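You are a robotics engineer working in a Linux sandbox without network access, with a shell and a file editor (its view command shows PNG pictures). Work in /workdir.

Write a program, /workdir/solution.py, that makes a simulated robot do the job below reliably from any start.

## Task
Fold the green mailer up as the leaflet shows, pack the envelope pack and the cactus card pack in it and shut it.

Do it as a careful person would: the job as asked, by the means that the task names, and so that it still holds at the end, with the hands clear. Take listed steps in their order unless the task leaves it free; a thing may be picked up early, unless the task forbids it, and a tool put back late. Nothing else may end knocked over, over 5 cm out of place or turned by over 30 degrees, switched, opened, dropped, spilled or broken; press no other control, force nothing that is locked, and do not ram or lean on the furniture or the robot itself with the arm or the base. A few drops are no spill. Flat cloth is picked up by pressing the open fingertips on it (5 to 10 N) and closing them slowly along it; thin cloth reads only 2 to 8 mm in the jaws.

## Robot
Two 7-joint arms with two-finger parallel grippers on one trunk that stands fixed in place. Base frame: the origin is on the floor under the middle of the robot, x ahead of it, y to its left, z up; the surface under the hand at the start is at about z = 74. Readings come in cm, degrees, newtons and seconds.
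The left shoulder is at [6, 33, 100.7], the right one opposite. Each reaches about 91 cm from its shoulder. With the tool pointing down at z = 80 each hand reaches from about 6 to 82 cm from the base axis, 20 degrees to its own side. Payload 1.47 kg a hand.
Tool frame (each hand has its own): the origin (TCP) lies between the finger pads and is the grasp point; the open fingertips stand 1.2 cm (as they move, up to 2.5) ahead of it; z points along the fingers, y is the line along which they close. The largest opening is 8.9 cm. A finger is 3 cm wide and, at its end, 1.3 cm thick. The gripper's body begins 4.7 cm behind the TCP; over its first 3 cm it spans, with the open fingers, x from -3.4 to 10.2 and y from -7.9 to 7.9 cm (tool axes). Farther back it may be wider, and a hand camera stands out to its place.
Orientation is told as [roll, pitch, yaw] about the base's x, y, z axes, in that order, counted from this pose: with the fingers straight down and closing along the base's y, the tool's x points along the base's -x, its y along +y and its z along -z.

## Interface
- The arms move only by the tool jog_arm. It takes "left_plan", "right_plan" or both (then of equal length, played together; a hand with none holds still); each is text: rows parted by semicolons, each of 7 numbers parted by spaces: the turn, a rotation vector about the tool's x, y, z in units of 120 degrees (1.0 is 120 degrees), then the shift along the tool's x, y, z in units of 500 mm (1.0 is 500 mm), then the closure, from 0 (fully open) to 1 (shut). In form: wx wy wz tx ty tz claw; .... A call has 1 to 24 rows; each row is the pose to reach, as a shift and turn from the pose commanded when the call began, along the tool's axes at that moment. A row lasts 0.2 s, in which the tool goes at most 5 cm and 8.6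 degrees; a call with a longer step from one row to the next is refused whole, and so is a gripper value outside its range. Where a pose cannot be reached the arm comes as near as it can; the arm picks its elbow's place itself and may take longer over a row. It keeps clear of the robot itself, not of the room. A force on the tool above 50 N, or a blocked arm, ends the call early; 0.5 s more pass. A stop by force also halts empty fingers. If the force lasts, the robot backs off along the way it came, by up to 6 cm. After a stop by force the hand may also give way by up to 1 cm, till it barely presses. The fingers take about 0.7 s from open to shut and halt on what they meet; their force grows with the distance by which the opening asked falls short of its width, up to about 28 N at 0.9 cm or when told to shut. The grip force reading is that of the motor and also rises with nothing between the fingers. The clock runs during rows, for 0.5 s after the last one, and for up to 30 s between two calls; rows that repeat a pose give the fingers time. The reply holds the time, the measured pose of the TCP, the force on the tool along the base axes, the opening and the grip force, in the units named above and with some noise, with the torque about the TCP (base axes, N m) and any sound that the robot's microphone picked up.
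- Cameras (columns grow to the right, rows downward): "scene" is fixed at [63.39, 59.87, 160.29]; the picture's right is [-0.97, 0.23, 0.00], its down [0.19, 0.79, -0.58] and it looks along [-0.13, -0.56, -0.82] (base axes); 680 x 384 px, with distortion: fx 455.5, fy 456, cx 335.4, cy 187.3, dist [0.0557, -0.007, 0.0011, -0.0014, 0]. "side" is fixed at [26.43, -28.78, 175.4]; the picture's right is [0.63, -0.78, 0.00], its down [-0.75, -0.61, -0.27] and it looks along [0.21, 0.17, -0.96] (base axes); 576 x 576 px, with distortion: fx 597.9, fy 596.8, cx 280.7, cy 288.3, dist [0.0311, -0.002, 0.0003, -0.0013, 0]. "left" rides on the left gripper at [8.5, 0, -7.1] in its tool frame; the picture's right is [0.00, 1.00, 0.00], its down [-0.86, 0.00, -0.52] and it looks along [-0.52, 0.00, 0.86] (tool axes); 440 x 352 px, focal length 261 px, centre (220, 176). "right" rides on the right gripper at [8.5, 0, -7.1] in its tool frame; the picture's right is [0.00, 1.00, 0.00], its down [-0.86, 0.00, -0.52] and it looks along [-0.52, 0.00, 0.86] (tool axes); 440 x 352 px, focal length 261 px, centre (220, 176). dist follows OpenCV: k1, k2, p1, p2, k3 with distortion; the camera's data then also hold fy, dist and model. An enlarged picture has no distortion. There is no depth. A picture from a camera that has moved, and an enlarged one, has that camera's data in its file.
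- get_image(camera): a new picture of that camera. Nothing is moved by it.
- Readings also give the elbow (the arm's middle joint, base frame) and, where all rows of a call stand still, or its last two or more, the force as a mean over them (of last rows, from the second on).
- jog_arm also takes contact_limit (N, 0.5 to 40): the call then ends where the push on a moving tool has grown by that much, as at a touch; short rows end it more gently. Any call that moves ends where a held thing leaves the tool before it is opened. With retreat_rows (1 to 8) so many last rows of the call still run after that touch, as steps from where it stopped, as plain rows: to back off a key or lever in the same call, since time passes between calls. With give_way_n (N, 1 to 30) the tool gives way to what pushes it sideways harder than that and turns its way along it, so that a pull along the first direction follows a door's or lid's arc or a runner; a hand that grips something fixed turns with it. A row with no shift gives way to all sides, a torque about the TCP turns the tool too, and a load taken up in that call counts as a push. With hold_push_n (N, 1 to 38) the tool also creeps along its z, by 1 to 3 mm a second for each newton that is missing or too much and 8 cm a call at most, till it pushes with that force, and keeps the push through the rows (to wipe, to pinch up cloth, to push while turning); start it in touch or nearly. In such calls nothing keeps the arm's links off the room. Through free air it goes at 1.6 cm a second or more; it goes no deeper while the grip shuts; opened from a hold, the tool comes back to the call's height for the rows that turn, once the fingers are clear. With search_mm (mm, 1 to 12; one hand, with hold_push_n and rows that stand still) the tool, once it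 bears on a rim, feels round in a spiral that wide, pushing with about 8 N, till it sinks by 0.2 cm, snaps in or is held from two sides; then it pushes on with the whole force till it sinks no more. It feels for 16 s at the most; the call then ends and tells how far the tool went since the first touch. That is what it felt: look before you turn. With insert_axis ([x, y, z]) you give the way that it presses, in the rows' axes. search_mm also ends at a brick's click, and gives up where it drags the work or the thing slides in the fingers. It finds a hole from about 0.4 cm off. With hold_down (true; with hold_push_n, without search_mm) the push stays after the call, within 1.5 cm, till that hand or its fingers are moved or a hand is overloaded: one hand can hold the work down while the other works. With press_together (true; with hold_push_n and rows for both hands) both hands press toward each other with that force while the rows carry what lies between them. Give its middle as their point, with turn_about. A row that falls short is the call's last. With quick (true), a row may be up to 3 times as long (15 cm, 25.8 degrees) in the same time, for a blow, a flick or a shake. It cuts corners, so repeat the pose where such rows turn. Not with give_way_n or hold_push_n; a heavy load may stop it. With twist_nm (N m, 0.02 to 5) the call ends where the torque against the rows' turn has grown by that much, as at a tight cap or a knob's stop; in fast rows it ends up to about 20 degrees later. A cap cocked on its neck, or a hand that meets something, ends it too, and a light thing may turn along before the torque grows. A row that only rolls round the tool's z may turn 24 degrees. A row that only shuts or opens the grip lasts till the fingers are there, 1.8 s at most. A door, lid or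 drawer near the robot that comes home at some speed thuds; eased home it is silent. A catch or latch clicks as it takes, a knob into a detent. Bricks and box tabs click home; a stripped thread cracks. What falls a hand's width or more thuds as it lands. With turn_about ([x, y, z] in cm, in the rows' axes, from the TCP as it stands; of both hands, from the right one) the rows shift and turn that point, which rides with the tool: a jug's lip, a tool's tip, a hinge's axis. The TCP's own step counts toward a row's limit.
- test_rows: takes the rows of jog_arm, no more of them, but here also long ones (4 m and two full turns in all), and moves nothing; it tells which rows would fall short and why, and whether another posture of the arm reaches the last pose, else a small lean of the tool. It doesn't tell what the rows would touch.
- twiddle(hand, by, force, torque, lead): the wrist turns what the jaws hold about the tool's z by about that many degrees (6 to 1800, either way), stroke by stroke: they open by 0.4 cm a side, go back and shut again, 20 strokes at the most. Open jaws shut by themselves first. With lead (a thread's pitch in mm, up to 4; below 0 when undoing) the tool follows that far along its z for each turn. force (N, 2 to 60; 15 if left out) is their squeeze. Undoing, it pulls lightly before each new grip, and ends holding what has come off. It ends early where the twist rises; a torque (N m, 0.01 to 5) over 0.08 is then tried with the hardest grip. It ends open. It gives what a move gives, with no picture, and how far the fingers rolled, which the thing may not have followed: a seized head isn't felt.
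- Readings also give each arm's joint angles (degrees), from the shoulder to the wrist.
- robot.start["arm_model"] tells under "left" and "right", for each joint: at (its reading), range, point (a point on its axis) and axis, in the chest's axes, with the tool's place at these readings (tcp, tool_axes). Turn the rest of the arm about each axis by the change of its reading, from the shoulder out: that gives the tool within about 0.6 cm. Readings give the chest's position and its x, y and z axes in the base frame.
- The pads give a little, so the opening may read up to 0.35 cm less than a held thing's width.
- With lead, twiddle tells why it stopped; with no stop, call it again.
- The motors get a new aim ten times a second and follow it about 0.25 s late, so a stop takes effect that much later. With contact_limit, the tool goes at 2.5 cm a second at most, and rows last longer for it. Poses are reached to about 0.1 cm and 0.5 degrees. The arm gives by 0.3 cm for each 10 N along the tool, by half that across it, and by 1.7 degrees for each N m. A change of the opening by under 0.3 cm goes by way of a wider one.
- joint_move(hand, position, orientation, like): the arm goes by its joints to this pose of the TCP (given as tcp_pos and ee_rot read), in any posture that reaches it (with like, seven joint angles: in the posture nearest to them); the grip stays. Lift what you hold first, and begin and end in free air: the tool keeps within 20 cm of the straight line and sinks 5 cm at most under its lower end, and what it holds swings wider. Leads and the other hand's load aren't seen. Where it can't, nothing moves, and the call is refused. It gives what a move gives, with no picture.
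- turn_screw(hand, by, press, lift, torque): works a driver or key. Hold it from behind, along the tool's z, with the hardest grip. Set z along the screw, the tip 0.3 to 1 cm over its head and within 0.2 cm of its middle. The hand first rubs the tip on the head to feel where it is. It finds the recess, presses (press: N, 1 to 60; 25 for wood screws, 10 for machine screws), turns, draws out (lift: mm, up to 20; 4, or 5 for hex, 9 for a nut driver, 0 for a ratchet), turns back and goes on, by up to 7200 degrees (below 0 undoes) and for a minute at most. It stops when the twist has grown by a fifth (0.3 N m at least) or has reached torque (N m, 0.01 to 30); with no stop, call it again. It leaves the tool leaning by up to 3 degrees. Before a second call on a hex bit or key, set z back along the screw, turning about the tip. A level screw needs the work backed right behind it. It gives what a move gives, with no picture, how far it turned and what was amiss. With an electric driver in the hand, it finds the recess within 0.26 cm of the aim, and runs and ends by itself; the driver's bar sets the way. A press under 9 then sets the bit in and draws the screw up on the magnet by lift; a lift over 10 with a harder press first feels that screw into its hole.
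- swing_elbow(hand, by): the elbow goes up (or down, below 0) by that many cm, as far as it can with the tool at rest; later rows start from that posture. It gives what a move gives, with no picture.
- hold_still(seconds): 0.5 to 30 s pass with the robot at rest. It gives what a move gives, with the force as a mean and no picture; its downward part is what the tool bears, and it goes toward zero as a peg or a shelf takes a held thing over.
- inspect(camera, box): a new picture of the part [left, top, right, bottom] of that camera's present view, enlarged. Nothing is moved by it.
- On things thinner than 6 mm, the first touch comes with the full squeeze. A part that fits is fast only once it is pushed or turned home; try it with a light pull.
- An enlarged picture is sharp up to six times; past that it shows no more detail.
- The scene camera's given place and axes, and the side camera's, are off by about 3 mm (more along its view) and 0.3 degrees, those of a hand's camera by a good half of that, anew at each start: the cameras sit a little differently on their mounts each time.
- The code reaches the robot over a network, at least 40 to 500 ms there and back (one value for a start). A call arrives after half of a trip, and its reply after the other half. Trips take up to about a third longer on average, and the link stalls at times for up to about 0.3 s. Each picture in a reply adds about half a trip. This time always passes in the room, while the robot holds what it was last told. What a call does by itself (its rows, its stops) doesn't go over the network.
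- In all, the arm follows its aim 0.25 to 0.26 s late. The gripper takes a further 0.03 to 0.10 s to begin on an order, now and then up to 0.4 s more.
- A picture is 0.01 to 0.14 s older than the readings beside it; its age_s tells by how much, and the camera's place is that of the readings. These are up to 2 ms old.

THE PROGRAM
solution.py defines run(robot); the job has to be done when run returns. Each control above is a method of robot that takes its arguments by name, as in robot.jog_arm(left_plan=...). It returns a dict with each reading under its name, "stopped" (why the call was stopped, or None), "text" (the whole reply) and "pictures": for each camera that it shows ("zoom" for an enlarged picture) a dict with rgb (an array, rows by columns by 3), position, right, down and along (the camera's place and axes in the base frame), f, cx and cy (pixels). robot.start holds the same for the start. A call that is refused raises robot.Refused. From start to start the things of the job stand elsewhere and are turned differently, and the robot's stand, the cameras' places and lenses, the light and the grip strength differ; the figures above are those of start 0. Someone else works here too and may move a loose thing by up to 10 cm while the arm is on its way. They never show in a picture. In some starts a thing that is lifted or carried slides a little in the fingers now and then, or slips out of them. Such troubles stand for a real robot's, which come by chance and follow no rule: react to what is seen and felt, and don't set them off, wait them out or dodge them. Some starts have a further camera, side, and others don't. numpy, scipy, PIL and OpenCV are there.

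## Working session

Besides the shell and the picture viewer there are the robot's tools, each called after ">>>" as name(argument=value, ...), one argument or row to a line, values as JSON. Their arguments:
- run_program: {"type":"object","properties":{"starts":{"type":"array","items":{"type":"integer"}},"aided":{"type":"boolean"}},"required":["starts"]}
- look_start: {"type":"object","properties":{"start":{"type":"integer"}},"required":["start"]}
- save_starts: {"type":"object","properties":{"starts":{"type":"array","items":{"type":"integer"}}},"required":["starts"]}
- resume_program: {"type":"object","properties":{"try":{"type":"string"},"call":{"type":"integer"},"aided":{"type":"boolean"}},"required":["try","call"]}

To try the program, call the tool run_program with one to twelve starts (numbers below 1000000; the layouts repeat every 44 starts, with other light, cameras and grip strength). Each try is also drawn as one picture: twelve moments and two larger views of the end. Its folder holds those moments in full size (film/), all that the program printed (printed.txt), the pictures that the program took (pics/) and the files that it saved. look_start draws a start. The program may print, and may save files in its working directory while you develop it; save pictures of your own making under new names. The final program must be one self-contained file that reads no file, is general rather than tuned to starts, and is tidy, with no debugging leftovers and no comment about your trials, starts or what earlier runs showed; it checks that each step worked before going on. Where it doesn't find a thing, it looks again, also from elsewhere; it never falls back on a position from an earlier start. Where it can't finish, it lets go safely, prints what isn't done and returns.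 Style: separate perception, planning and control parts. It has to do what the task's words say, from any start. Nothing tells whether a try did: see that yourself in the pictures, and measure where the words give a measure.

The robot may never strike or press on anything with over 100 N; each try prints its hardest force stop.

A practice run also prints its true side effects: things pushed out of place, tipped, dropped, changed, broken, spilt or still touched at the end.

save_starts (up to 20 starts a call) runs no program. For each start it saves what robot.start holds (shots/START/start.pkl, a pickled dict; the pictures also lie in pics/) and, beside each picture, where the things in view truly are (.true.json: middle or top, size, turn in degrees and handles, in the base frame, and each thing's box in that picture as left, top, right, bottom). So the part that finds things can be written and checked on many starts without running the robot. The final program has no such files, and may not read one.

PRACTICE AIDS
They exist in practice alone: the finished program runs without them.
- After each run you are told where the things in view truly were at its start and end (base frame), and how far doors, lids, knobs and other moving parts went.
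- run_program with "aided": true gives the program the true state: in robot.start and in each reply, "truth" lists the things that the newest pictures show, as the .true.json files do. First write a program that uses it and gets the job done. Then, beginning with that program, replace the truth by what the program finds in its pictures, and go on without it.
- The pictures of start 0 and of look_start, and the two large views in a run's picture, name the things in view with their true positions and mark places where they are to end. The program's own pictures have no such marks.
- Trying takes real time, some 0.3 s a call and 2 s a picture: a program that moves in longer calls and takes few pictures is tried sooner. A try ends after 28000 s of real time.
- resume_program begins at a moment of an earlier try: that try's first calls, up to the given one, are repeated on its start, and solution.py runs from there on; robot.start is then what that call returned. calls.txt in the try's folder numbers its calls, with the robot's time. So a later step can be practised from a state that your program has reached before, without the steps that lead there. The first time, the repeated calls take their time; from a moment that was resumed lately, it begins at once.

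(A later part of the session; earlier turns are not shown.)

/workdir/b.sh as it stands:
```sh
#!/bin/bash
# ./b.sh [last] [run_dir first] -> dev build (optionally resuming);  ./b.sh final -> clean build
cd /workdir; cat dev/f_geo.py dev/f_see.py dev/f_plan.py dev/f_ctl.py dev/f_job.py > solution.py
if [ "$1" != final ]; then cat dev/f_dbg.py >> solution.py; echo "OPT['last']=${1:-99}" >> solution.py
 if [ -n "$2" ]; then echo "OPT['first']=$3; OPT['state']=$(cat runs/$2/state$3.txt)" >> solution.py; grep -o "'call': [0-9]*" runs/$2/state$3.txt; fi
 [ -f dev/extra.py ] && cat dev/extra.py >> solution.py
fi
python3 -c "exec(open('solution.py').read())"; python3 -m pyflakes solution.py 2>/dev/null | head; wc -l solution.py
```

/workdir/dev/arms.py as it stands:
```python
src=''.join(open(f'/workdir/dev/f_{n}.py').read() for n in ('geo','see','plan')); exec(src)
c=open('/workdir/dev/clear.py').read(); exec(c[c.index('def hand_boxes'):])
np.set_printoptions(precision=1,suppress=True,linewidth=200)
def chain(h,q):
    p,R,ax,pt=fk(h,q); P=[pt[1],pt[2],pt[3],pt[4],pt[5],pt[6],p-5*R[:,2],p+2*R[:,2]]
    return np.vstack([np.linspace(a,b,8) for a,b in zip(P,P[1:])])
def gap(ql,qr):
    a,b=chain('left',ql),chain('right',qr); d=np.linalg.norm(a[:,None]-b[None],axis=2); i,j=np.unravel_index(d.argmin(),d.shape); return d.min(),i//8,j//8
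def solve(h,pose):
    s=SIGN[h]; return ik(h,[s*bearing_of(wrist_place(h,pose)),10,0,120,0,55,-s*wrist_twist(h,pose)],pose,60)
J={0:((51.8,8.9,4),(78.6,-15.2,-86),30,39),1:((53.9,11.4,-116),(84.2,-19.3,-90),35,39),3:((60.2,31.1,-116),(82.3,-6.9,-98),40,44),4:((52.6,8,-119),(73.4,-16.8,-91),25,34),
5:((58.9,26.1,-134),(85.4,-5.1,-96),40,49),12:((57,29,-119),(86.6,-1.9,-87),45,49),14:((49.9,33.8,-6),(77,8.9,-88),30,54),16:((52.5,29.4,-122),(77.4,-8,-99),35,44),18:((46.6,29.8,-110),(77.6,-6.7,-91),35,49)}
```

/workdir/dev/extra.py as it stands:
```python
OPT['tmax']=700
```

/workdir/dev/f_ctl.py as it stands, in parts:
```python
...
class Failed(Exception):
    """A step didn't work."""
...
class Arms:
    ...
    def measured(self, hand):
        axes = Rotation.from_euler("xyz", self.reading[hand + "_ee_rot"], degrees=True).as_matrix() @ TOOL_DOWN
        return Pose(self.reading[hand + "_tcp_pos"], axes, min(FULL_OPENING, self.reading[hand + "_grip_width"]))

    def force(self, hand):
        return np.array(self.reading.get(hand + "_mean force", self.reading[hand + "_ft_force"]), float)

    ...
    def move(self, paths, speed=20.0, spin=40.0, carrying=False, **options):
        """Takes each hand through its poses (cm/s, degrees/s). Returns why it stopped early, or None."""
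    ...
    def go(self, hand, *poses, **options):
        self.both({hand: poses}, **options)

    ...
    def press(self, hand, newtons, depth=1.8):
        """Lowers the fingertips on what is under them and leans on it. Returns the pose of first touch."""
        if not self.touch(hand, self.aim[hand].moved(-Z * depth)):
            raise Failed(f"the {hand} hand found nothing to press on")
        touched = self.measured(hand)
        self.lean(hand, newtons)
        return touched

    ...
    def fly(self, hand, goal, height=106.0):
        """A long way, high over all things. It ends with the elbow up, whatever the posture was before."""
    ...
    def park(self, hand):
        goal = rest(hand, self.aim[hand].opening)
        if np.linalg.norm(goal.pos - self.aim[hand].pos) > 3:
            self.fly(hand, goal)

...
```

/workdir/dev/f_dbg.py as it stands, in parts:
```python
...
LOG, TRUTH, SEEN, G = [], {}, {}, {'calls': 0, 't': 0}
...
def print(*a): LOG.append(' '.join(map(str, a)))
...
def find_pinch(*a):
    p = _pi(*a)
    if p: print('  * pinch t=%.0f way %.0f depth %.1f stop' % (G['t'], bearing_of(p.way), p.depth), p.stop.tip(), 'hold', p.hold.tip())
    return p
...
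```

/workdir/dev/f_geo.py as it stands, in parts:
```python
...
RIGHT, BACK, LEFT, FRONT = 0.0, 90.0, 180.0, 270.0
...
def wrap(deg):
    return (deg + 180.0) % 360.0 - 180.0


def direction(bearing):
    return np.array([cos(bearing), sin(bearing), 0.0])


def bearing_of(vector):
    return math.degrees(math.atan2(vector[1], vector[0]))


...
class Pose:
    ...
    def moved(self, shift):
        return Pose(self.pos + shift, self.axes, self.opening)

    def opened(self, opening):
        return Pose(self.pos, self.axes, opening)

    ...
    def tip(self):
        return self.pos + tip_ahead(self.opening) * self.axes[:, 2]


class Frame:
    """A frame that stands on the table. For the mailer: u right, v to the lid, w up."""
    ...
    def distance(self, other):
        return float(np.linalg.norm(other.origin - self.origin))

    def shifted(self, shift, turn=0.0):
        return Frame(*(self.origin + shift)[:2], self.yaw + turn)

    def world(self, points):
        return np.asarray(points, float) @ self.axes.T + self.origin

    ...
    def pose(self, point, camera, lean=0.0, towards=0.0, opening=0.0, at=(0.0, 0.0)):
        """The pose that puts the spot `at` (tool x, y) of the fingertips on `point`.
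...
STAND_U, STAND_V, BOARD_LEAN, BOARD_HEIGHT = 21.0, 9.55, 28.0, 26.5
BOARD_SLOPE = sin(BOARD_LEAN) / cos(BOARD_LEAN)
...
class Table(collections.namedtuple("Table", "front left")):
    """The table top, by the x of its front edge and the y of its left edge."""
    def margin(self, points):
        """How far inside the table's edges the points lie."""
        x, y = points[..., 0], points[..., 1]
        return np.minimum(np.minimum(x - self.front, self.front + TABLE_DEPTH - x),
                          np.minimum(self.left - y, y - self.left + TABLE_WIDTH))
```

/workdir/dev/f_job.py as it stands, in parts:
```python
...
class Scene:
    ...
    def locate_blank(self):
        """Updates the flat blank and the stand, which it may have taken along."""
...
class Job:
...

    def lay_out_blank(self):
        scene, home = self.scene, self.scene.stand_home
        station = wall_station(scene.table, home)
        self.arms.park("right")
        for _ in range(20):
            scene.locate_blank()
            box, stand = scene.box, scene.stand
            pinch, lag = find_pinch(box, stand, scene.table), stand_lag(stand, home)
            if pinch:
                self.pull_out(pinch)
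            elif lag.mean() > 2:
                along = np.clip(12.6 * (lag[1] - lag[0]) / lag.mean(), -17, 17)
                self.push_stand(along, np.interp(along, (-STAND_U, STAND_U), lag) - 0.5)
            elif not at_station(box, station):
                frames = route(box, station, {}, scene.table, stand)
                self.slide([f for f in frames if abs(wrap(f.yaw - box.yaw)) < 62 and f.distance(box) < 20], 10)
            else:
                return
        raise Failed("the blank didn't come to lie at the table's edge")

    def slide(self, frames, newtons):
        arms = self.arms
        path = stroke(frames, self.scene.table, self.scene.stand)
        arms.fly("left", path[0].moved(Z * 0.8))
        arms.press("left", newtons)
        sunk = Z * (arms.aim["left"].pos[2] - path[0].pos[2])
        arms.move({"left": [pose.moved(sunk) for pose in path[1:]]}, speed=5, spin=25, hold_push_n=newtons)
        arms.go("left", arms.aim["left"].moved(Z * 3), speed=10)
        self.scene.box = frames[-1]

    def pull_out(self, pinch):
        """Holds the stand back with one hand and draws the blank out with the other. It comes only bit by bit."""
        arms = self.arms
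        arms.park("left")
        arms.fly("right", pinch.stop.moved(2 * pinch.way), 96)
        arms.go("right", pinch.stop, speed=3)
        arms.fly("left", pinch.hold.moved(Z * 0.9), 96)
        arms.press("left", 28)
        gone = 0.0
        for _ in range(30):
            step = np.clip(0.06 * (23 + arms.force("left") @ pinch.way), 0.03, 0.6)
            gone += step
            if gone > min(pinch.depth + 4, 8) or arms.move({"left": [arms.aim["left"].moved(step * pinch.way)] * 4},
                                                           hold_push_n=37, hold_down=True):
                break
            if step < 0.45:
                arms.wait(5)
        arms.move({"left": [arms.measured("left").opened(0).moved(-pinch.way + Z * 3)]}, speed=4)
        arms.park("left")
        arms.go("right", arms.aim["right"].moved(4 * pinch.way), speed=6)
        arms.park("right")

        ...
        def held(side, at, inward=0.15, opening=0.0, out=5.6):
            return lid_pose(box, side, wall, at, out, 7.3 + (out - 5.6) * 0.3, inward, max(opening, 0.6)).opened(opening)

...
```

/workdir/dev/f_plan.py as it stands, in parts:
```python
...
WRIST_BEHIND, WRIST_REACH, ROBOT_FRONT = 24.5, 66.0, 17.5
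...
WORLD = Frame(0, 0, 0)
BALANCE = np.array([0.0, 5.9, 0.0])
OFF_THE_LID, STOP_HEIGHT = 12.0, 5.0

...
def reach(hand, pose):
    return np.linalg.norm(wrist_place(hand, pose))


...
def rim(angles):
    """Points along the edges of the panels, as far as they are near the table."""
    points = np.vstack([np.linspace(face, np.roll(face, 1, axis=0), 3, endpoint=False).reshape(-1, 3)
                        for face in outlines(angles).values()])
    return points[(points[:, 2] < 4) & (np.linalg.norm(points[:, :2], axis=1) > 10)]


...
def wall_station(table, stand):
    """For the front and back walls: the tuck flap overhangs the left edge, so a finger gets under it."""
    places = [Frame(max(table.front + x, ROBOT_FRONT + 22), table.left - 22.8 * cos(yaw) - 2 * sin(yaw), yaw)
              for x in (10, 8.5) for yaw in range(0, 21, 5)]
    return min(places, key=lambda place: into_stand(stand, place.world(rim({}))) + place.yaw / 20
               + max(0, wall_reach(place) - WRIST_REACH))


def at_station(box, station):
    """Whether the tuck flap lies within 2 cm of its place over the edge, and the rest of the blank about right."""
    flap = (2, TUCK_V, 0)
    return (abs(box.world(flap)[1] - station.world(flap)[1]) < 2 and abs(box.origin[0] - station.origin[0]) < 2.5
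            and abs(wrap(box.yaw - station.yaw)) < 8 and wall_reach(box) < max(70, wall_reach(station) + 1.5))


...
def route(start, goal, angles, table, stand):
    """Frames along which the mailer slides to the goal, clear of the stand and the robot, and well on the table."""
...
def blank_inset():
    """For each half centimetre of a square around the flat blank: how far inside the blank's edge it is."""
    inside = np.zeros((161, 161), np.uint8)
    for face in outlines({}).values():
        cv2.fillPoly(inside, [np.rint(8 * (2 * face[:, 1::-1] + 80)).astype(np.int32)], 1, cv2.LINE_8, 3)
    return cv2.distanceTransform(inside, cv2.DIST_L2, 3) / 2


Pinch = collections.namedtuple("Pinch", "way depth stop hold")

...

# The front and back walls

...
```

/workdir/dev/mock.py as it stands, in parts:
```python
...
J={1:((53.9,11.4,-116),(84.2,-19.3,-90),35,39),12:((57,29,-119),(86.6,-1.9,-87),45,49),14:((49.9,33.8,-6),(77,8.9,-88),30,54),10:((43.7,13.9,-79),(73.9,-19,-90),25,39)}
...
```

```bash
cd /workdir && python3 - <<'EOF'
import re
p=open('dev/f_plan.py').read()
a=p.index('Pinch = collections.namedtuple'); b=p.index('# The front and back walls')
new='''Pinch = collections.namedtuple("Pinch", "middle way depth hold")


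def find_pinch(box, stand, table):
    """How the blank gets out from between the stand's foot and its board, or None if it isn't in there.

    Gives the middle of the clamped stretch in the stand's frame, the way and
    the distance that the card has to go, and a spot in line where it can be held.
    """
    inset = blank_inset()
    cells = np.argwhere(inset)
    points = box.world(np.c_[(cells - 80) / 2, np.zeros(len(cells))])
    local = stand.local(points)
    under = local[(abs(local[:, 1] + STAND_V) < 0.4) & (abs(local[:, 0]) < STAND_U + 0.5)]
    if not len(under):
        return None
    middle = np.array([(under[:, 0].min() + under[:, 0].max()) / 2, -STAND_V, 0])
    options = []
    for slant in range(-8, 17, 4):
        way = direction(FRONT - slant)
        travel = (local[:, 1] + STAND_V) / -way[1]
        depth = max(0, travel[abs(local[:, 0] + travel * way[0]) < STAND_U + 0.5].max())
        along, aside = ((local - middle) @ axis for axis in (way, np.cross(Z, way)))
        cost = (3 * abs(aside) + 0.3 * abs(along - HOLD_DISTANCE - 2) + 10 * np.maximum(HOLD_DISTANCE - along, 0)
                + 10 * np.maximum(2.2 - inset[tuple(cells.T)], 0) + 10 * np.maximum(2.5 - table.margin(points), 0))
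        options.append((depth + cost.min() - slant / 20, Pinch(middle, stand.axes @ way, depth, points[cost.argmin()])))
    return min(options, key=lambda option: option[0])[1]


def push_room(stand, home, pinch):
    """How far the stand can be pushed off the blank before it passes its place."""
    return min((stand.world(pinch.middle) - home.world(pinch.middle)) @ pinch.way + 1,
               (stand.origin - home.origin) @ pinch.way + 2.5)


def run_up(box, stand, home, table, pinch):
    """Where to draw the blank, with the stand on it, to get room for that push."""
    for length in np.arange(np.clip(2 * pinch.depth + 4, 7, 14), 3, -0.5):
        spot = home.world(pinch.middle) + length * pinch.way
        goal = box.shifted(spot - stand.world(pinch.middle))
        if (table.margin(spot + HOLD_DISTANCE * pinch.way) > 3.5 and table.margin(goal.world(BALANCE)) > 6
                and goal.world(rim({}))[:, 0].min() > ROBOT_FRONT):
            break
    return goal


def way_home(stand, home):
    """Where along its board a push takes the free stand home, and how that spot then moves."""
    aside, ahead, _ = stand.local(home.origin)
    slant = np.clip(aside / ahead, -0.35, 0.35)
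    turn = math.radians(wrap(home.yaw - stand.yaw))
    along = np.clip((STAND_U ** 2 + STAND_V ** 2) * turn / ahead - STAND_V * slant, -17, 17)
    ahead = max(1.0, min(ahead + along * turn, 2 * ahead))
    return along, stand.axes @ (slant * ahead, ahead, 0)


def board_push(stand, along):
    """The right hand's shut fingers low on the board. The hand lies back to its shoulder, clear of the left arm."""
    return stand.pose((along, 2 * BOARD_SLOPE - STAND_V - 0.5, 2), BACK + 42, 55, FRONT + 42)


'''
p=p[:a]+new+p[b:]
p=p.replace("OFF_THE_LID, STOP_HEIGHT = 12.0, 5.0","OFF_THE_LID, HOLD_DISTANCE = 12.0, 23.0")
open('dev/f_plan.py','w').write(p)

j=open('dev/f_job.py').read()
a=j.index('    def lay_out_blank(self):'); b=j.index('    def slide(self')
j=j[:a]+'''    def lay_out_blank(self):
        scene, home = self.scene, self.scene.stand_home
        station = wall_station(scene.table, home)
        self.arms.park("right")
        drawn = False
        for _ in range(30):
            scene.locate_blank()
            box, stand = scene.box, scene.stand
            pinch = find_pinch(box, stand, scene.table)
            if pinch:
                goal, room = run_up(box, stand, home, scene.table, pinch), push_room(stand, home, pinch)
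                drawn = not drawn and room < min(1.3 * pinch.depth + 3, 7) and goal.distance(box) > 2
                if drawn:
                    self.slide([box, goal], 14)
                else:
                    self.push_off(pinch, np.clip(room, 2, 8))
            elif stand.local(home.origin)[1] > 1.5 and stand.distance(home) > 2.2:
                self.push_home()
            elif not at_station(box, station):
                frames = route(box, station, {}, scene.table, stand)
                self.slide([f for f in frames if abs(wrap(f.yaw - box.yaw)) < 62 and f.distance(box) < 20], 10)
            else:
                return
        raise Failed("the blank didn't come to lie at the table's edge")

'''+j[b:]
a=j.index('    def pull_out(self'); b=j.index('    # The front and back walls')
j=j[:a]+'''    def push_off(self, pinch, length):
        """Holds the blank down and pushes the stand off it. The card creeps out only bit by bit."""
        arms, stand = self.arms, self.scene.stand
        askew = wrap(stand.yaw - self.scene.stand_home.yaw)
        start = board_push(stand, max(pinch.middle[0] - 0.5 - 0.1 * askew, 0.8 - STAND_U))
        arms.park("left")
        arms.fly("right", start.moved(2 * pinch.way), 96)
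        arms.fly("left", WORLD.pose(WORLD.local(pinch.hold) + Z, 45), 96)
        arms.press("left", 28)
        arms.move({"left": [arms.aim["left"]] * 6}, hold_push_n=37, hold_down=True)
        gone, push, hardest = -1.0, 0.0, 0.0
        for _ in range(100):
            gone += np.clip((32 - push) * 0.05, -0.2, 0.8)
            if arms.move({"right": [start.moved(-gone * pinch.way)] * (22 if push > 20 else 4)}, speed=1.5):
                break
            push = arms.force("right") @ pinch.way
            hardest = max(hardest, push)
            if gone > length + 0.06 * push or hardest > 15 and push < 7:
                break
        arms.move({"right": [arms.aim["right"].moved(4 * pinch.way)]}, speed=3)
        arms.move({"left": [arms.measured("left").opened(0).moved(Z * 3)]}, speed=6)
        self.scene.stand = stand.shifted(-pinch.way * min(gone, length))
        arms.park("left")
        arms.park("right")

    def push_home(self):
        arms, stand = self.arms, self.scene.stand
        along, shift = way_home(stand, self.scene.stand_home)
        start, normal = board_push(stand, along), stand.axes[:, 1]
        arms.park("left")
        arms.fly("right", start.moved(-2 * normal), 96)
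        arms.move({"right": [start, start.moved(shift)]}, speed=2, contact_limit=12)
        arms.go("right", arms.aim["right"].moved(-4 * normal), speed=6)
        self.scene.stand = self.scene.stand_home
        arms.park("right")

'''+j[b:]
open('dev/f_job.py','w').write(j)
d=open('dev/f_dbg.py').read()
d=d.replace("""print('  * pinch t=%.0f way %.0f depth %.1f stop' % (G['t'], bearing_of(p.way), p.depth), p.stop.tip(), 'hold', p.hold.tip())""","""print('  * pinch t=%.0f way %.0f depth %.1f middle %.1f hold' % (G['t'], bearing_of(p.way), p.depth, p.middle[0] + 21), a[0].local(p.hold)[:2], 'dist %.0f' % np.linalg.norm(p.hold - a[1].world(p.middle)))""")
open('dev/f_dbg.py','w').write(d)
EOF
cat > dev/pz2.py <<'EOF'
exec(open('/workdir/dev/arms.py').read())
for s,(b,st,e,L) in J.items():
    box,home,tb=Frame(*b),Frame(*st),Table(e,L); stand=home
    for k in range(3):
        p=find_pinch(box,stand,tb)
        if not p: break
        g=run_up(box,stand,home,tb,p); sh=g.origin-box.origin; box=g; stand=stand.shifted(sh); p=find_pinch(box,stand,tb)
        if not p: break
        H=WORLD.pose(WORLD.local(p.hold),45); P=board_push(stand,max(p.middle[0]-.5,.8-21))
        ql,qr=solve('left',H)[0],solve('right',P)[0]; room=push_room(stand,home,p)
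        print(s,'drag %.1f room %.1f slant %.0f depth %.1f mid %.1f'%(np.linalg.norm(sh),room,wrap(stand.yaw+270-bearing_of(p.way)),p.depth,p.middle[0]+21),'hold',box.local(p.hold)[:2],'dist %.0f'%np.linalg.norm(p.hold-stand.world(p.middle)),'reach %.0f %.0f..%.0f'%(reach('left',H),reach('right',P),reach('right',P.moved(-p.way*min(8,room)))),'gap %.1f'%gap(ql,qr)[0])
        stand=stand.shifted(-p.way*min(8,room)); box=box.shifted(-p.way*min(8,room)*.25)
EOF
python3 dev/pz2.py; grep -n "stand_lag\|STOP_HEIGHT\|push_stand" dev/f_*.py dev/mock.py
```

```text
0 drag 11.3 room 12.3 slant 16 depth 3.6 mid 0.1 hold [-7.5  1.5] dist 24 reach 34 44..50 gap 20.4
1 drag 14.0 room 15.0 slant 16 depth 6.2 mid 4.5 hold [8. 1.] dist 24 reach 41 45..51 gap 18.9
1 drag 1.1 room 8.0 slant 12 depth 0.2 mid 0.4 hold [5.  4.5] dist 25 reach 45 51..58 gap 18.4
3 drag 12.0 room 13.0 slant 16 depth 7.1 mid 1.9 hold [10.  -2.5] dist 24 reach 37 57..61 gap 20.4
3 drag 3.0 room 8.0 slant 12 depth 1.1 mid 0.2 hold [10.   2.5] dist 25 reach 41 60..64 gap 20.8
4 drag 14.0 room 15.0 slant 16 depth 17.2 mid 8.8 hold [10.5 -7.5] dist 24 reach 34 35..41 gap 19.9
4 drag 8.0 room 15.0 slant 12 depth 11.0 mid 6.4 hold [ 8.5 -2. ] dist 24 reach 34 37..42 gap 18.9
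4 drag 2.1 room 9.0 slant 16 depth 5.1 mid 6.0 hold [5.  2.5] dist 24 reach 37 41..46 gap 19.8
5 drag 13.5 room 14.5 slant 16 depth 6.7 mid 7.0 hold [8.  2.5] dist 24 reach 38 55..59 gap 20.2
5 drag 1.5 room 8.0 slant 16 depth 0.7 mid 3.2 hold [3.  4.5] dist 25 reach 43 61..66 gap 21.4
12 drag 5.0 room 6.0 slant 16 depth 7.8 mid 4.6 hold [10.5  1. ] dist 24 reach 44 61..65 gap 19.6
12 drag 6.2 room 6.2 slant 16 depth 3.3 mid 2.9 hold [7.5 5. ] dist 23 reach 44 62..66 gap 19.5
14 drag 10.2 room 11.2 slant 16 depth 4.4 mid 1.3 hold [-6.  -0.5] dist 24 reach 28 60..64 gap 20.0
16 drag 12.5 room 13.5 slant 16 depth 5.2 mid 2.7 hold [8.5 1. ] dist 24 reach 32 53..56 gap 20.4
18 drag 7.6 room 8.6 slant 16 depth 2.9 mid 0.4 hold [8.5 1.5] dist 24 reach 33 52..57 gap 21.4
```

```bash
cd /workdir && sed -i 's/for slant in range(-8, 17, 4):/for slant in range(-8, 13, 4):/' dev/f_plan.py && sed -i 's/np.clip(room, 2, 8)/np.clip(room, 2, 10)/' dev/f_job.py && echo "OPT['tmax']=1100" > dev/extra.py && ./b.sh 2; sed -n '/#### 7/,$p' runs/048_start8/log.txt | cut -c1-210 | head -60
```

```text
1582 solution.py
#### 7 rolling the right wall call 223 t=411
  * confirm call 228 [435.8   6.4] err(0.15,0.05|-0.2)
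229 420s take_wall:1259 R(4.3,-5.7,3.1)w4.0 
230 422s take_wall:1260 R(4.2,-5.9,3.0)w0.2 GM(50.5,2.9,74.1|-90) 
  * confirm call 234 [385.9   3.2] err(-0.05,0.05|-0.2)
235 427s take_wall:1259 L(-10.1,3.0,4.1)w4.0 
236 428s take_wall:1260 L(-10.0,3.0,4.0)w0.2 
237 430s roll_righ:1294 L(-10.1,1.9,3.0)w0.2F(-0,-1,2) bw=85 
238 431s roll_righ:1295 L(-10.0,1.9,2.9)w0.2 
242 436s roll_righ:1296 L(-10.0,1.8,2.8)w0.2F(-2,-3,8) R(4.2,-5.9,3.1)w4.0 
243 437s roll_righ:1296 L(-10.1,1.8,2.8)w0.2F(-0,-1,8) R(7.3,-6.0,9.4)w4.0 
247 446s roll:1311 L(-10.3,1.9,2.3)w0.2F(0,0,5) GM(50.7,3.6,77.8|-89/24) fw=86 low=24 lbe=73 
248 449s roll:1312 L(-10.2,1.9,2.3)w0.2F(-0,1,3) R(11.9,-2.4,10.8)w4.1 rfe=81 row=51 rbe=83 
249 451s roll:1315 L(-10.0,1.8,2.7)w0.2F(1,-0,3) R(11.2,-1.8,5.6)w4.1 GM(50.5,3.0,74.3|-91/1) lfe=75 low=10 rfe=89 row=89 rbe=89 
250 453s roll:1317 L(-9.8,1.6,2.8)w0.2F(-2,0,5) R(8.9,-1.1,5.7)w4.7F(3,-0,1) GM(50.2,3.5,74.1|-94) lfe=78 riw=10 rwt=38 lbe=78 
251 454s roll:1320 L(-9.8,1.6,2.8)w0.2F(-2,1,4) R(8.2,-1.3,5.4)w4.1F(2,-0,3) riw=28 rwt=70 rfe=96 
252 456s roll:1320 L(-9.9,1.5,2.8)w0.2F(-2,1,5) R(7.9,-1.3,3.9)w3.7 fw=81 riw=74 rwt=62 rfe=89 
253 457s roll:1320 L(-10.0,1.7,2.9)w0.2F(1,0,4) R(8.3,-1.6,2.7)w2.4F(-1,2,1) GM(50.3,3.0,74.1|-92) riw=103 rwt=57 
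254 458s roll:1323 L(-9.9,1.6,2.9)w0.2F(0,0,4) R(8.5,-1.8,2.6)w1.5 lfe=76 riw=112 lbe=75 
255 459s roll:1324 L(-9.8,2.6,2.8)w3.0 GM(50.0,3.0,74.1|-89) riw=116 rwt=54 
256 461s roll:1324 L(-10.8,-0.6,8.6)w3.0 
257 462s latch:1333 R(8.8,-1.5,4.1)w0.9 GM(49.8,3.0,75.1|-90/10) riw=120 
258 464s latch:1334 R(8.9,-1.5,4.1)w0.6 riw=123 
259 468s latch:1335 R(9.0,-1.8,2.4)w0.6F(-0,-2,11) GM(50.2,3.1,74.1|-90) rwt=58 
260 470s latch:1337 R(8.7,-2.0,2.3)w1.0 riw=120 
261 471s latch:1333 R(8.7,-1.4,3.9)w1.0 GM(49.8,2.9,75.1|-91/9) 
262 472s latch:1334 R(8.9,-1.3,3.9)w0.7 riw=123 
263 477s latch:1335 R(8.9,-1.8,2.3)w0.7F(0,-4,11) GM(50.3,3.0,74.1|-90) 
264 478s latch:1337 R(8.6,-1.8,2.2)w1.0 riw=120 rwt=55 
265 480s latch:1333 R(8.7,-1.3,4.1)w1.0 GM(49.9,2.9,75.2|-91/8) 
266 481s latch:1334 R(8.9,-1.5,4.1)w0.7 riw=124 
267 485s latch:1335 R(8.8,-1.8,2.3)w0.7F(-1,-2,7) GM(50.3,3.1,74.1|-90) 
268 487s latch:1337 R(8.8,-1.8,2.3)w0.7 
269 488s latch:1333 R(8.9,-1.8,3.9)w0.7 GM(50.2,3.1,75.6|-90/1) 
270 489s latch:1334 R(8.9,-1.9,3.9)w0.7 
271 493s latch:1335 R(8.8,-1.9,2.4)w0.7F(1,-2,9) GM(50.4,3.0,74.1|-90) 
272 495s latch:1337 R(8.8,-1.9,2.4)w0.7 
!!!! latch:1341 < roll:1325 < roll_right_wall:1298 Failed("the right wall's tabs didn't click")
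273 496s hands_off:1061 L(-10.9,-1.1,8.7)w5.0 
274 498s hands_off:1062 L(-12.2,-4.7,16.0)w5.0 
275 499s hands_off:1061 R(7.8,-1.8,2.4)w2.8 GM(50.2,2.1,74.1|-89) riw=106 rwt=48 
276 501s hands_off:1062 R(7.3,-0.4,9.4)w2.8 GM(46.4,1.3,78.3|-90/28) riw=104 
280 507s hands_off:1065 R(3.7,7.4,29.6)w2.7 GM(38.0,-7.5,79.5|-52/68) riw=74 rwt=31 rfe=80 row=51 rbe=75 bw=73 
  * fit call 288 v2 s2 err(10.22,0.50|-60.7) q0.167 back 146/73 lid 18/-7 ro -86/51 rt -2/31 ri -8/74 
  * fit call 288 v2 s6 err(2.61,7.27|-97.6) q0.175 back 94/73 lid -36/-7 ro -74/51 rt -4/31 ri -25/74 
  * fit call 294 v2 s2 err(9.51,-0.75|-61.0) q0.156 back 134/73 lid 8/-7 ro -88/51 rt 0/31 ri -5/74 
  * fit call 294 v2 s6 err(5.17,1.38|-78.2) q0.162 back 105/73 lid -14/-7 ro 98/51 rt 7/31 ri 9/74 
  * fit call 304 v2 s2 err(10.20,0.50|-60.8) q0.166 back 145/73 lid 19/-7 ro -89/51 rt -7/31 ri -1/74 
  * fit call 304 v2 s6 err(2.50,6.92|-95.9) q0.163 back 87/73 lid -26/-7 ro 93/51 rt 26/31 ri -17/74 
  * fit call 310 v2 s2 err(9.19,-0.83|-61.6) q0.144 back 138/73 lid 1/-7 ro 92/51 rt -0/31 ri 7/74 
  * fit call 310 v2 s6 err(5.03,1.05|-78.4) q0.165 back 109/73 lid -21/-7 ro 99/51 rt 17/31 ri -4/74 
  * fit call 320 v2 s2 err(10.38,0.66|-60.7) q0.166 back 144/73 lid 20/-7 ro -89/51 rt -7/31 ri -3/74 
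  * fit call 320 v2 s6 err(2.62,6.44|-94.3) q0.165 back 93/73 lid -33/-7 ro 93/51 rt 53/31 ri -45/74 
  * fit call 326 v2 s2 err(9.09,0.85|-67.0) q0.176 back 123/73 lid -6/-7 ro 91/51 rt 41/31 ri 43/74 
  * fit call 326 v2 s6 err(5.18,1.37|-78.2) q0.167 back 104/73 lid -14/-7 ro 97/51 rt 10/31 ri 6/74 
Not done from rolling the right wall on: the mailer doesn't look as it should
```

>>> run_program(
  starts=[3,16,14,12],
  aided=true,
)

```text
start 3: the program ran to its end; ended at 1100 s after 623 calls; force stops 15, the hardest at 50 N; side effects: none; picture: runs/050_start3/film.png
truly, at the start (base frame, cm): green mailer middle [60.2, 31.1, 74.2], turned -116.0 degrees; envelope pack middle [47.6, -1.7, 74.8], turned 79.0 degrees; green mailer inside top [60.5, 30.9, 74.3], turned -116.0 degrees; cactus card pack middle [57.2, -13.8, 74.9], turned -152.0 degrees; green mailer front wall middle [52.2, 34.9, 74.2], turned to 0.1 degrees (shut 90.0, open 0.0); green mailer right inner wall middle [52.1, 14.4, 74.1], turned to 0.1 degrees (shut 90.0, open 0.0); green mailer left front ear middle [57.4, 45.1, 74.3], turned to -0.0 degrees (shut 90.0, open 0.0); green mailer right front ear middle [47.4, 24.6, 74.1], turned to 0.7 degrees (shut 90.0, open 0.0); green mailer right wall top middle [53.5, 17.3, 74.1], turned to 0.2 degrees (shut 90.0, open 0.0); green mailer left outer wall middle [65.5, 41.9, 74.2], turned to -1.2 degrees (shut 90.0, open 0.0); green mailer right outer wall middle [54.9, 20.2, 74.1], turned to 0.5 degrees (shut 90.0, open 0.0); green mailer right back ear middle [63.0, 17.0, 74.1], turned to 0.6 degrees (shut 90.0, open 0.0); green mailer left wall top middle [66.9, 44.8, 74.2], turned to -0.2 degrees (shut 90.0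, open 0.0); green mailer left inner wall middle [68.3, 47.7, 74.2], turned to -0.0 degrees (shut 90.0, open 0.0); mailer leaflet middle [82.3, -6.9, 87.3], turned -98.0 degrees; green mailer back wall middle [68.1, 27.2, 74.2], turned to -0.0 degrees (shut 90.0, open 0.0)
truly, at the end (base frame, cm): green mailer middle [64.1, 34.5, 74.2], turned -118.0 degrees; envelope pack middle [46.0, -26.7, 74.8], turned 89.0 degrees; green mailer inside top [64.5, 34.3, 74.3], turned -118.0 degrees; cactus card pack middle [59.0, -26.6, 74.9], turned -90.0 degrees; green mailer right front ear middle [51.1, 28.4, 74.1], turned to 0.7 degrees (shut 90.0, open 0.0); green mailer front wall middle [56.3, 38.6, 74.2], turned to 0.7 degrees (shut 90.0, open 0.0); green mailer right outer wall middle [58.5, 23.8, 74.2], turned to 0.4 degrees (shut 90.0, open 0.0); green mailer right wall top middle [57.0, 20.9, 74.2], turned to 0.0 degrees (shut 90.0, open 0.0); green mailer right inner wall middle [55.6, 18.1, 74.2], turned to -0.0 degrees (shut 90.0, open 0.0); green mailer left front ear middle [61.7, 48.7, 74.2], turned to -0.3 degrees (shut 90.0, open 0.0)
truly, parts that move: green mailer front wall turns from 90 (shut) to 0 (open) degrees: 0.1 at the start, 0.1 to 0.1 on the way, 0.1 at the end; green mailer right inner wall turns from 90 (shut) to 0 (open) degrees: 0.1 at the start, 0.1 to 0.1 on the way, 0.1 at the end; green mailer left front ear turns from 90 (shut) to 0 (open) degrees: -0 at the start, -0 to -0 on the way, -0 at the end; green mailer right front ear turns from 90 (shut) to 0 (open) degrees: 0.7 at the start, 0.7 to 0.7 on the way, 0.7 at the end; green mailer right wall top turns from 90 (shut) to 0 (open) degrees: 0.2 at the start, 0.2 to 0.2 on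 the way, 0.2 at the end; green mailer left outer wall turns from 90 (shut) to 0 (open) degrees: -1.2 at the start, -1.2 to -1.2 on the way, -1.2 at the end; green mailer right outer wall turns from 90 (shut) to 0 (open) degrees: 0.5 at the start, 0.5 to 0.5 on the way, 0.5 at the end; green mailer right back ear turns from 90 (shut) to 0 (open) degrees: 0.6 at the start, 0.6 to 0.6 on the way, 0.6 at the end
CRASH g:1501 < fly:862 < push_off:1187 < lay_out_blank:1161 < g:1567 < attempt:1064 < run:1463 < run:1578 TimeoutError('dev time limit')

start 16: the program ran to its end; ended at 530 s after 216 calls; force stops 0; side effects: none; picture: runs/050_start16/film.png
truly, at the start (base frame, cm): green mailer middle [52.5, 29.4, 74.2], turned -122.0 degrees; envelope pack middle [53.9, -5.7, 74.8], turned 61.0 degrees; green mailer inside top [52.8, 29.2, 74.3], turned -122.0 degrees; cactus card pack middle [47.0, -18.1, 74.9], turned -33.0 degrees; green mailer right inner wall middle [42.7, 13.7, 74.1], turned to 0.0 degrees (shut 90.0, open 0.0); green mailer right front ear middle [39.1, 24.3, 74.1], turned to 0.9 degrees (shut 90.0, open 0.0); green mailer right outer wall middle [46.1, 19.2, 74.1], turned to 0.9 degrees (shut 90.0, open 0.0); green mailer right wall top middle [44.4, 16.4, 74.1], turned to 0.0 degrees (shut 90.0, open 0.0); green mailer right back ear middle [53.8, 15.1, 74.1], turned to 0.8 degrees (shut 90.0, open 0.0); green mailer front wall middle [45.0, 34.1, 74.2], turned to 0.1 degrees (shut 90.0, open 0.0); green mailer right lid wing middle [62.0, 11.1, 74.2], turned to 0.2 degrees (shut 90.0, open 0.0); mailer leaflet middle [77.4, -8.0, 87.3], turned -99.0 degrees; green mailer back wall middle [60.0, 24.8, 74.2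], turned to 0.0 degrees (shut 90.0, open 0.0); green mailer left front ear middle [51.1, 43.7, 74.4], turned to -0.0 degrees (shut 90.0, open 0.0); green mailer left outer wall middle [58.9, 39.7, 74.3], turned to -1.4 degrees (shut 90.0, open 0.0); green mailer lid middle [67.4, 20.2, 74.3], turned to 0.6 degrees (shut 90.0, open 0.0)
truly, at the end (base frame, cm): green mailer middle [43.7, 20.7, 74.1], turned -7.0 degrees; envelope pack middle [54.4, -26.7, 74.8], turned 90.0 degrees; green mailer inside top [43.7, 21.1, 74.2], turned -7.0 degrees; cactus card pack middle [41.5, -26.8, 74.9], turned -90.0 degrees; green mailer left lid wing middle [35.4, 39.6, 74.1], turned to 0.3 degrees (shut 90.0, open 0.0); green mailer left back ear middle [33.4, 30.7, 74.1], turned to 0.6 degrees (shut 90.0, open 0.0); green mailer lid middle [45.8, 38.2, 74.1], turned to 0.0 degrees (shut 90.0, open 0.0); green mailer back wall middle [44.7, 29.5, 74.1], turned to -0.0 degrees (shut 90.0, open 0.0); green mailer tuck flap middle [46.8, 46.6, 74.1], turned to 0.5 degrees (shut 90.0, open 0.0); green mailer left outer wall middle [31.7, 22.2, 74.1], turned to -0.4 degrees (shut 90.0, open 0.0); green mailer left wall top middle [28.5, 22.6, 74.1], turned to -0.3 degrees (shut 90.0, open 0.0); green mailer left inner wall middle [25.3, 22.9, 74.0], turned to -0.2 degrees (shut 90.0, open 0.0); green mailer right lid wing middle [56.2, 37.1, 74.1], turned to 1.0 degrees (shut 90.0, open 0.0); green mailer right back ear middle [56.1, 28.0, 74.1], turned to 0.8 degrees (shut 90.0, open 0.0); green mailer left front ear middle [31.3, 13.5, 74.1], turned to 0.0 degrees (shut 90.0, open 0.0); green mailer front wall middle [42.6, 12.0, 74.1], turned to 0.1 degrees (shut 90.0, open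 0.0)
truly, parts that move: green mailer right inner wall turns from 90 (shut) to 0 (open) degrees: 0 at the start, 0 to 0 on the way, 0 at the end; green mailer right front ear turns from 90 (shut) to 0 (open) degrees: 0.9 at the start, 0.9 to 0.9 on the way, 0.9 at the end; green mailer right outer wall turns from 90 (shut) to 0 (open) degrees: 0.9 at the start, 0.9 to 0.9 on the way, 0.9 at the end; green mailer right wall top turns from 90 (shut) to 0 (open) degrees: 0 at the start, 0 to 0 on the way, 0 at the end; green mailer right back ear turns from 90 (shut) to 0 (open) degrees: 0.8 at the start, 0.8 to 0.8 on the way, 0.8 at the end; green mailer front wall turns from 90 (shut) to 0 (open) degrees: 0.1 at the start, 0.1 to 0.1 on the way, 0.1 at the end; green mailer right lid wing turns from 90 (shut) to 0 (open) degrees: 0.2 at the start, 0.2 to 0.2 on the way, 0.2 at the end; green mailer back wall turns from 90 (shut) to 0 (open) degrees: 0 at the start, 0 to 0 on the way, 0 at the end
The mailer is folded, packed and shut.

start 14: the program ran to its end; ended at 1078 s after 421 calls; force stops 4, the hardest at 50 N; side effects: none; picture: runs/050_start14/film.png
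truly, at the start (base frame, cm): green mailer middle [49.9, 33.8, 74.2], turned -6.0 degrees; envelope pack middle [57.4, 2.7, 74.8], turned -12.0 degrees; green mailer inside top [49.9, 34.2, 74.3], turned -6.0 degrees; cactus card pack middle [41.2, -7.0, 74.9], turned -114.0 degrees; green mailer left wall top middle [34.7, 35.5, 74.1], turned to 0.0 degrees (shut 90.0, open 0.0); green mailer left outer wall middle [37.9, 35.1, 74.1], turned to 0.2 degrees (shut 90.0, open 0.0); green mailer left inner wall middle [31.5, 35.8, 74.1], turned to 0.0 degrees (shut 90.0, open 0.0); green mailer left back ear middle [39.5, 43.7, 74.1], turned to -0.0 degrees (shut 90.0, open 0.0); green mailer left front ear middle [37.6, 26.4, 74.1], turned to 0.1 degrees (shut 90.0, open 0.0); green mailer front wall middle [48.9, 25.0, 74.1], turned to 0.0 degrees (shut 90.0, open 0.0); mailer leaflet middle [77.0, 8.9, 87.3], turned -88.0 degrees; green mailer back wall middle [50.9, 42.6, 74.2], turned to -0.3 degrees (shut 90.0, open 0.0); green mailer left lid wing middle [41.4, 52.6, 74.1], turned to 0.2 degrees (shut 90.0, open 0.0); green mailer right front ear middle [60.3, 23.9, 74.2], turned to -0.0 degrees (shut 90.0, open 0.0); green mailer lid middle [51.8, 51.3, 74.1], turned to -0.1 degrees (shut 90.0, open 0.0); green mailer right outer wall middle [61.9, 32.5, 74.3], turned to 0.9 degrees (shut 90.0, open 0.0)
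truly, at the end (base frame, cm): green mailer middle [39.6, 31.7, 74.1], turned 1.0 degrees; envelope pack middle [48.2, -23.6, 74.8], turned 90.0 degrees; green mailer inside top [39.6, 32.1, 74.2], turned 1.0 degrees; cactus card pack middle [35.2, -24.2, 74.9], turned -90.0 degrees; green mailer back wall middle [39.4, 40.6, 74.1], turned to -0.0 degrees (shut 90.0, open 0.0); green mailer left back ear middle [28.0, 40.2, 74.2], turned to 1.2 degrees (shut 90.0, open 0.0); green mailer left outer wall middle [27.5, 31.5, 74.1], turned to -0.0 degrees (shut 90.0, open 0.0); green mailer left wall top middle [24.3, 31.4, 74.1], turned to -0.1 degrees (shut 90.0, open 0.0); green mailer left lid wing middle [28.7, 49.3, 74.1], turned to 0.2 degrees (shut 90.0, open 0.0); green mailer lid middle [39.3, 49.3, 74.1], turned to -0.0 degrees (shut 90.0, open 0.0); green mailer left inner wall middle [21.1, 31.4, 74.1], turned to -0.1 degrees (shut 90.0, open 0.0); green mailer front wall middle [39.8, 22.9, 74.1], turned to 0.0 degrees (shut 90.0, open 0.0); green mailer left front ear middle [28.3, 22.8, 74.1], turned to 0.1 degrees (shut 90.0, open 0.0); green mailer right back ear middle [50.9, 40.7, 74.1], turned to 0.5 degrees (shut 90.0, open 0.0); green mailer right outer wall middle [51.7, 32.0, 74.1], turned to 0.0 degrees (shut 90.0, open 0.0); green mailer right lid wing middle [49.8, 49.7, 74.1], turned to 0.2 degrees (shut 90.0, open 0.0)
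truly, parts that move: green mailer left wall top turns from 90 (shut) to 0 (open) degrees: 0 at the start, 0 to 0 on the way, 0 at the end; green mailer left outer wall turns from 90 (shut) to 0 (open) degrees: 0.2 at the start, 0.2 to 0.2 on the way, 0.2 at the end; green mailer left inner wall turns from 90 (shut) to 0 (open) degrees: 0 at the start, 0 to 0 on the way, 0 at the end; green mailer left back ear turns from 90 (shut) to 0 (open) degrees: -0 at the start, -0 to 0.1 on the way, 0.1 at the end; green mailer left front ear turns from 90 (shut) to 0 (open) degrees: 0.1 at the start, 0.1 to 0.1 on the way, 0.1 at the end; green mailer front wall turns from 90 (shut) to 0 (open) degrees: 0 at the start, 0 to 0 on the way, 0 at the end; green mailer back wall turns from 90 (shut) to 0 (open) degrees: -0.3 at the start, -0.3 to -0.3 on the way, -0.3 at the end; green mailer left lid wing turns from 90 (shut) to 0 (open) degrees: 0.2 at the start, 0.2 to 0.2 on the way, 0.2 at the end
The mailer is folded, packed and shut.

start 12: the program ran to its end; ended at 546 s after 253 calls; force stops 0; side effects: none; picture: runs/050_start12/film.png
truly, at the start (base frame, cm): green mailer middle [57.0, 29.0, 74.2], turned -119.0 degrees; envelope pack middle [63.5, -4.6, 74.8], turned -167.0 degrees; green mailer inside top [57.3, 28.8, 74.3], turned -119.0 degrees; cactus card pack middle [60.5, -16.9, 74.9], turned 134.0 degrees; green mailer front wall middle [49.2, 33.3, 74.2], turned to -0.0 degrees (shut 90.0, open 0.0); green mailer right front ear middle [43.8, 23.2, 74.1], turned to 0.3 degrees (shut 90.0, open 0.0); green mailer left front ear middle [54.8, 43.2, 74.4], turned to -0.0 degrees (shut 90.0, open 0.0); green mailer right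 outer wall middle [51.1, 18.4, 74.1], turned to 0.7 degrees (shut 90.0, open 0.0); green mailer right wall top middle [49.6, 15.6, 74.1], turned to -0.0 degrees (shut 90.0, open 0.0); green mailer right inner wall middle [48.1, 12.8, 74.1], turned to -0.0 degrees (shut 90.0, open 0.0); green mailer left outer wall middle [62.8, 39.6, 74.3], turned to -0.1 degrees (shut 90.0, open 0.0); green mailer left wall top middle [64.3, 42.5, 74.4], turned to -0.0 degrees (shut 90.0, open 0.0); green mailer back wall middle [64.7, 24.8, 74.2], turned to 0.1 degrees (shut 90.0, open 0.0); green mailer right back ear middle [59.1, 14.8, 74.1], turned to 1.0 degrees (shut 90.0, open 0.0); green mailer left inner wall middle [65.8, 45.3, 74.4], turned to -0.0 degrees (shut 90.0, open 0.0); green mailer left back ear middle [70.1, 34.9, 74.3], turned to -0.0 degrees (shut 90.0, open 0.0)
truly, at the end (base frame, cm): green mailer middle [47.0, 24.4, 74.2], turned -104.0 degrees; envelope pack middle [63.9, -26.1, 74.8], turned -90.0 degrees; green mailer inside top [47.4, 24.3, 74.3], turned -104.0 degrees; cactus card pack middle [50.9, -26.4, 74.9], turned 90.0 degrees; green mailer left front ear middle [41.4, 37.6, 74.3], turned to 0.0 degrees (shut 90.0, open 0.0); green mailer front wall middle [38.5, 26.5, 74.2], turned to -0.1 degrees (shut 90.0, open 0.0); green mailer left outer wall middle [50.0, 36.1, 74.2], turned to -1.2 degrees (shut 90.0, open 0.0); green mailer left wall top middle [50.8, 39.2, 74.2], turned to 0.3 degrees (shut 90.0, open 0.0); green mailer left inner wall middle [51.5, 42.3, 74.2], turned to 0.1 degrees (shut 90.0, open 0.0); green mailer right front ear middle [35.8, 15.4, 74.1], turned to 0.3 degrees (shut 90.0, open 0.0); green mailer left back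 ear middle [58.2, 33.3, 74.3], turned to 0.1 degrees (shut 90.0, open 0.0); green mailer back wall middle [55.6, 22.2, 74.2], turned to -0.0 degrees (shut 90.0, open 0.0); green mailer right outer wall middle [44.0, 12.7, 74.1], turned to 0.5 degrees (shut 90.0, open 0.0); green mailer right wall top middle [43.2, 9.5, 74.1], turned to 0.8 degrees (shut 90.0, open 0.0)
truly, parts that move: green mailer front wall turns from 90 (shut) to 0 (open) degrees: -0 at the start, -0 to -0 on the way, -0 at the end; green mailer right front ear turns from 90 (shut) to 0 (open) degrees: 0.3 at the start, 0.3 to 0.3 on the way, 0.3 at the end; green mailer left front ear turns from 90 (shut) to 0 (open) degrees: -0 at the start, -0 to -0 on the way, -0 at the end; green mailer right outer wall turns from 90 (shut) to 0 (open) degrees: 0.7 at the start, 0.7 to 0.7 on the way, 0.7 at the end; green mailer right wall top turns from 90 (shut) to 0 (open) degrees: -0 at the start, -0 to -0 on the way, -0 at the end; green mailer right inner wall turns from 90 (shut) to 0 (open) degrees: -0 at the start, -0 to -0 on the way, -0 at the end; green mailer left outer wall turns from 90 (shut) to 0 (open) degrees: -0.1 at the start, -0.1 to -0.1 on the way, -0.1 at the end; green mailer left wall top turns from 90 (shut) to 0 (open) degrees: -0 at the start, -0 to -0 on the way, -0 at the end
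Not done from laying out the blank on: the left arm was stopped: out of reach
```

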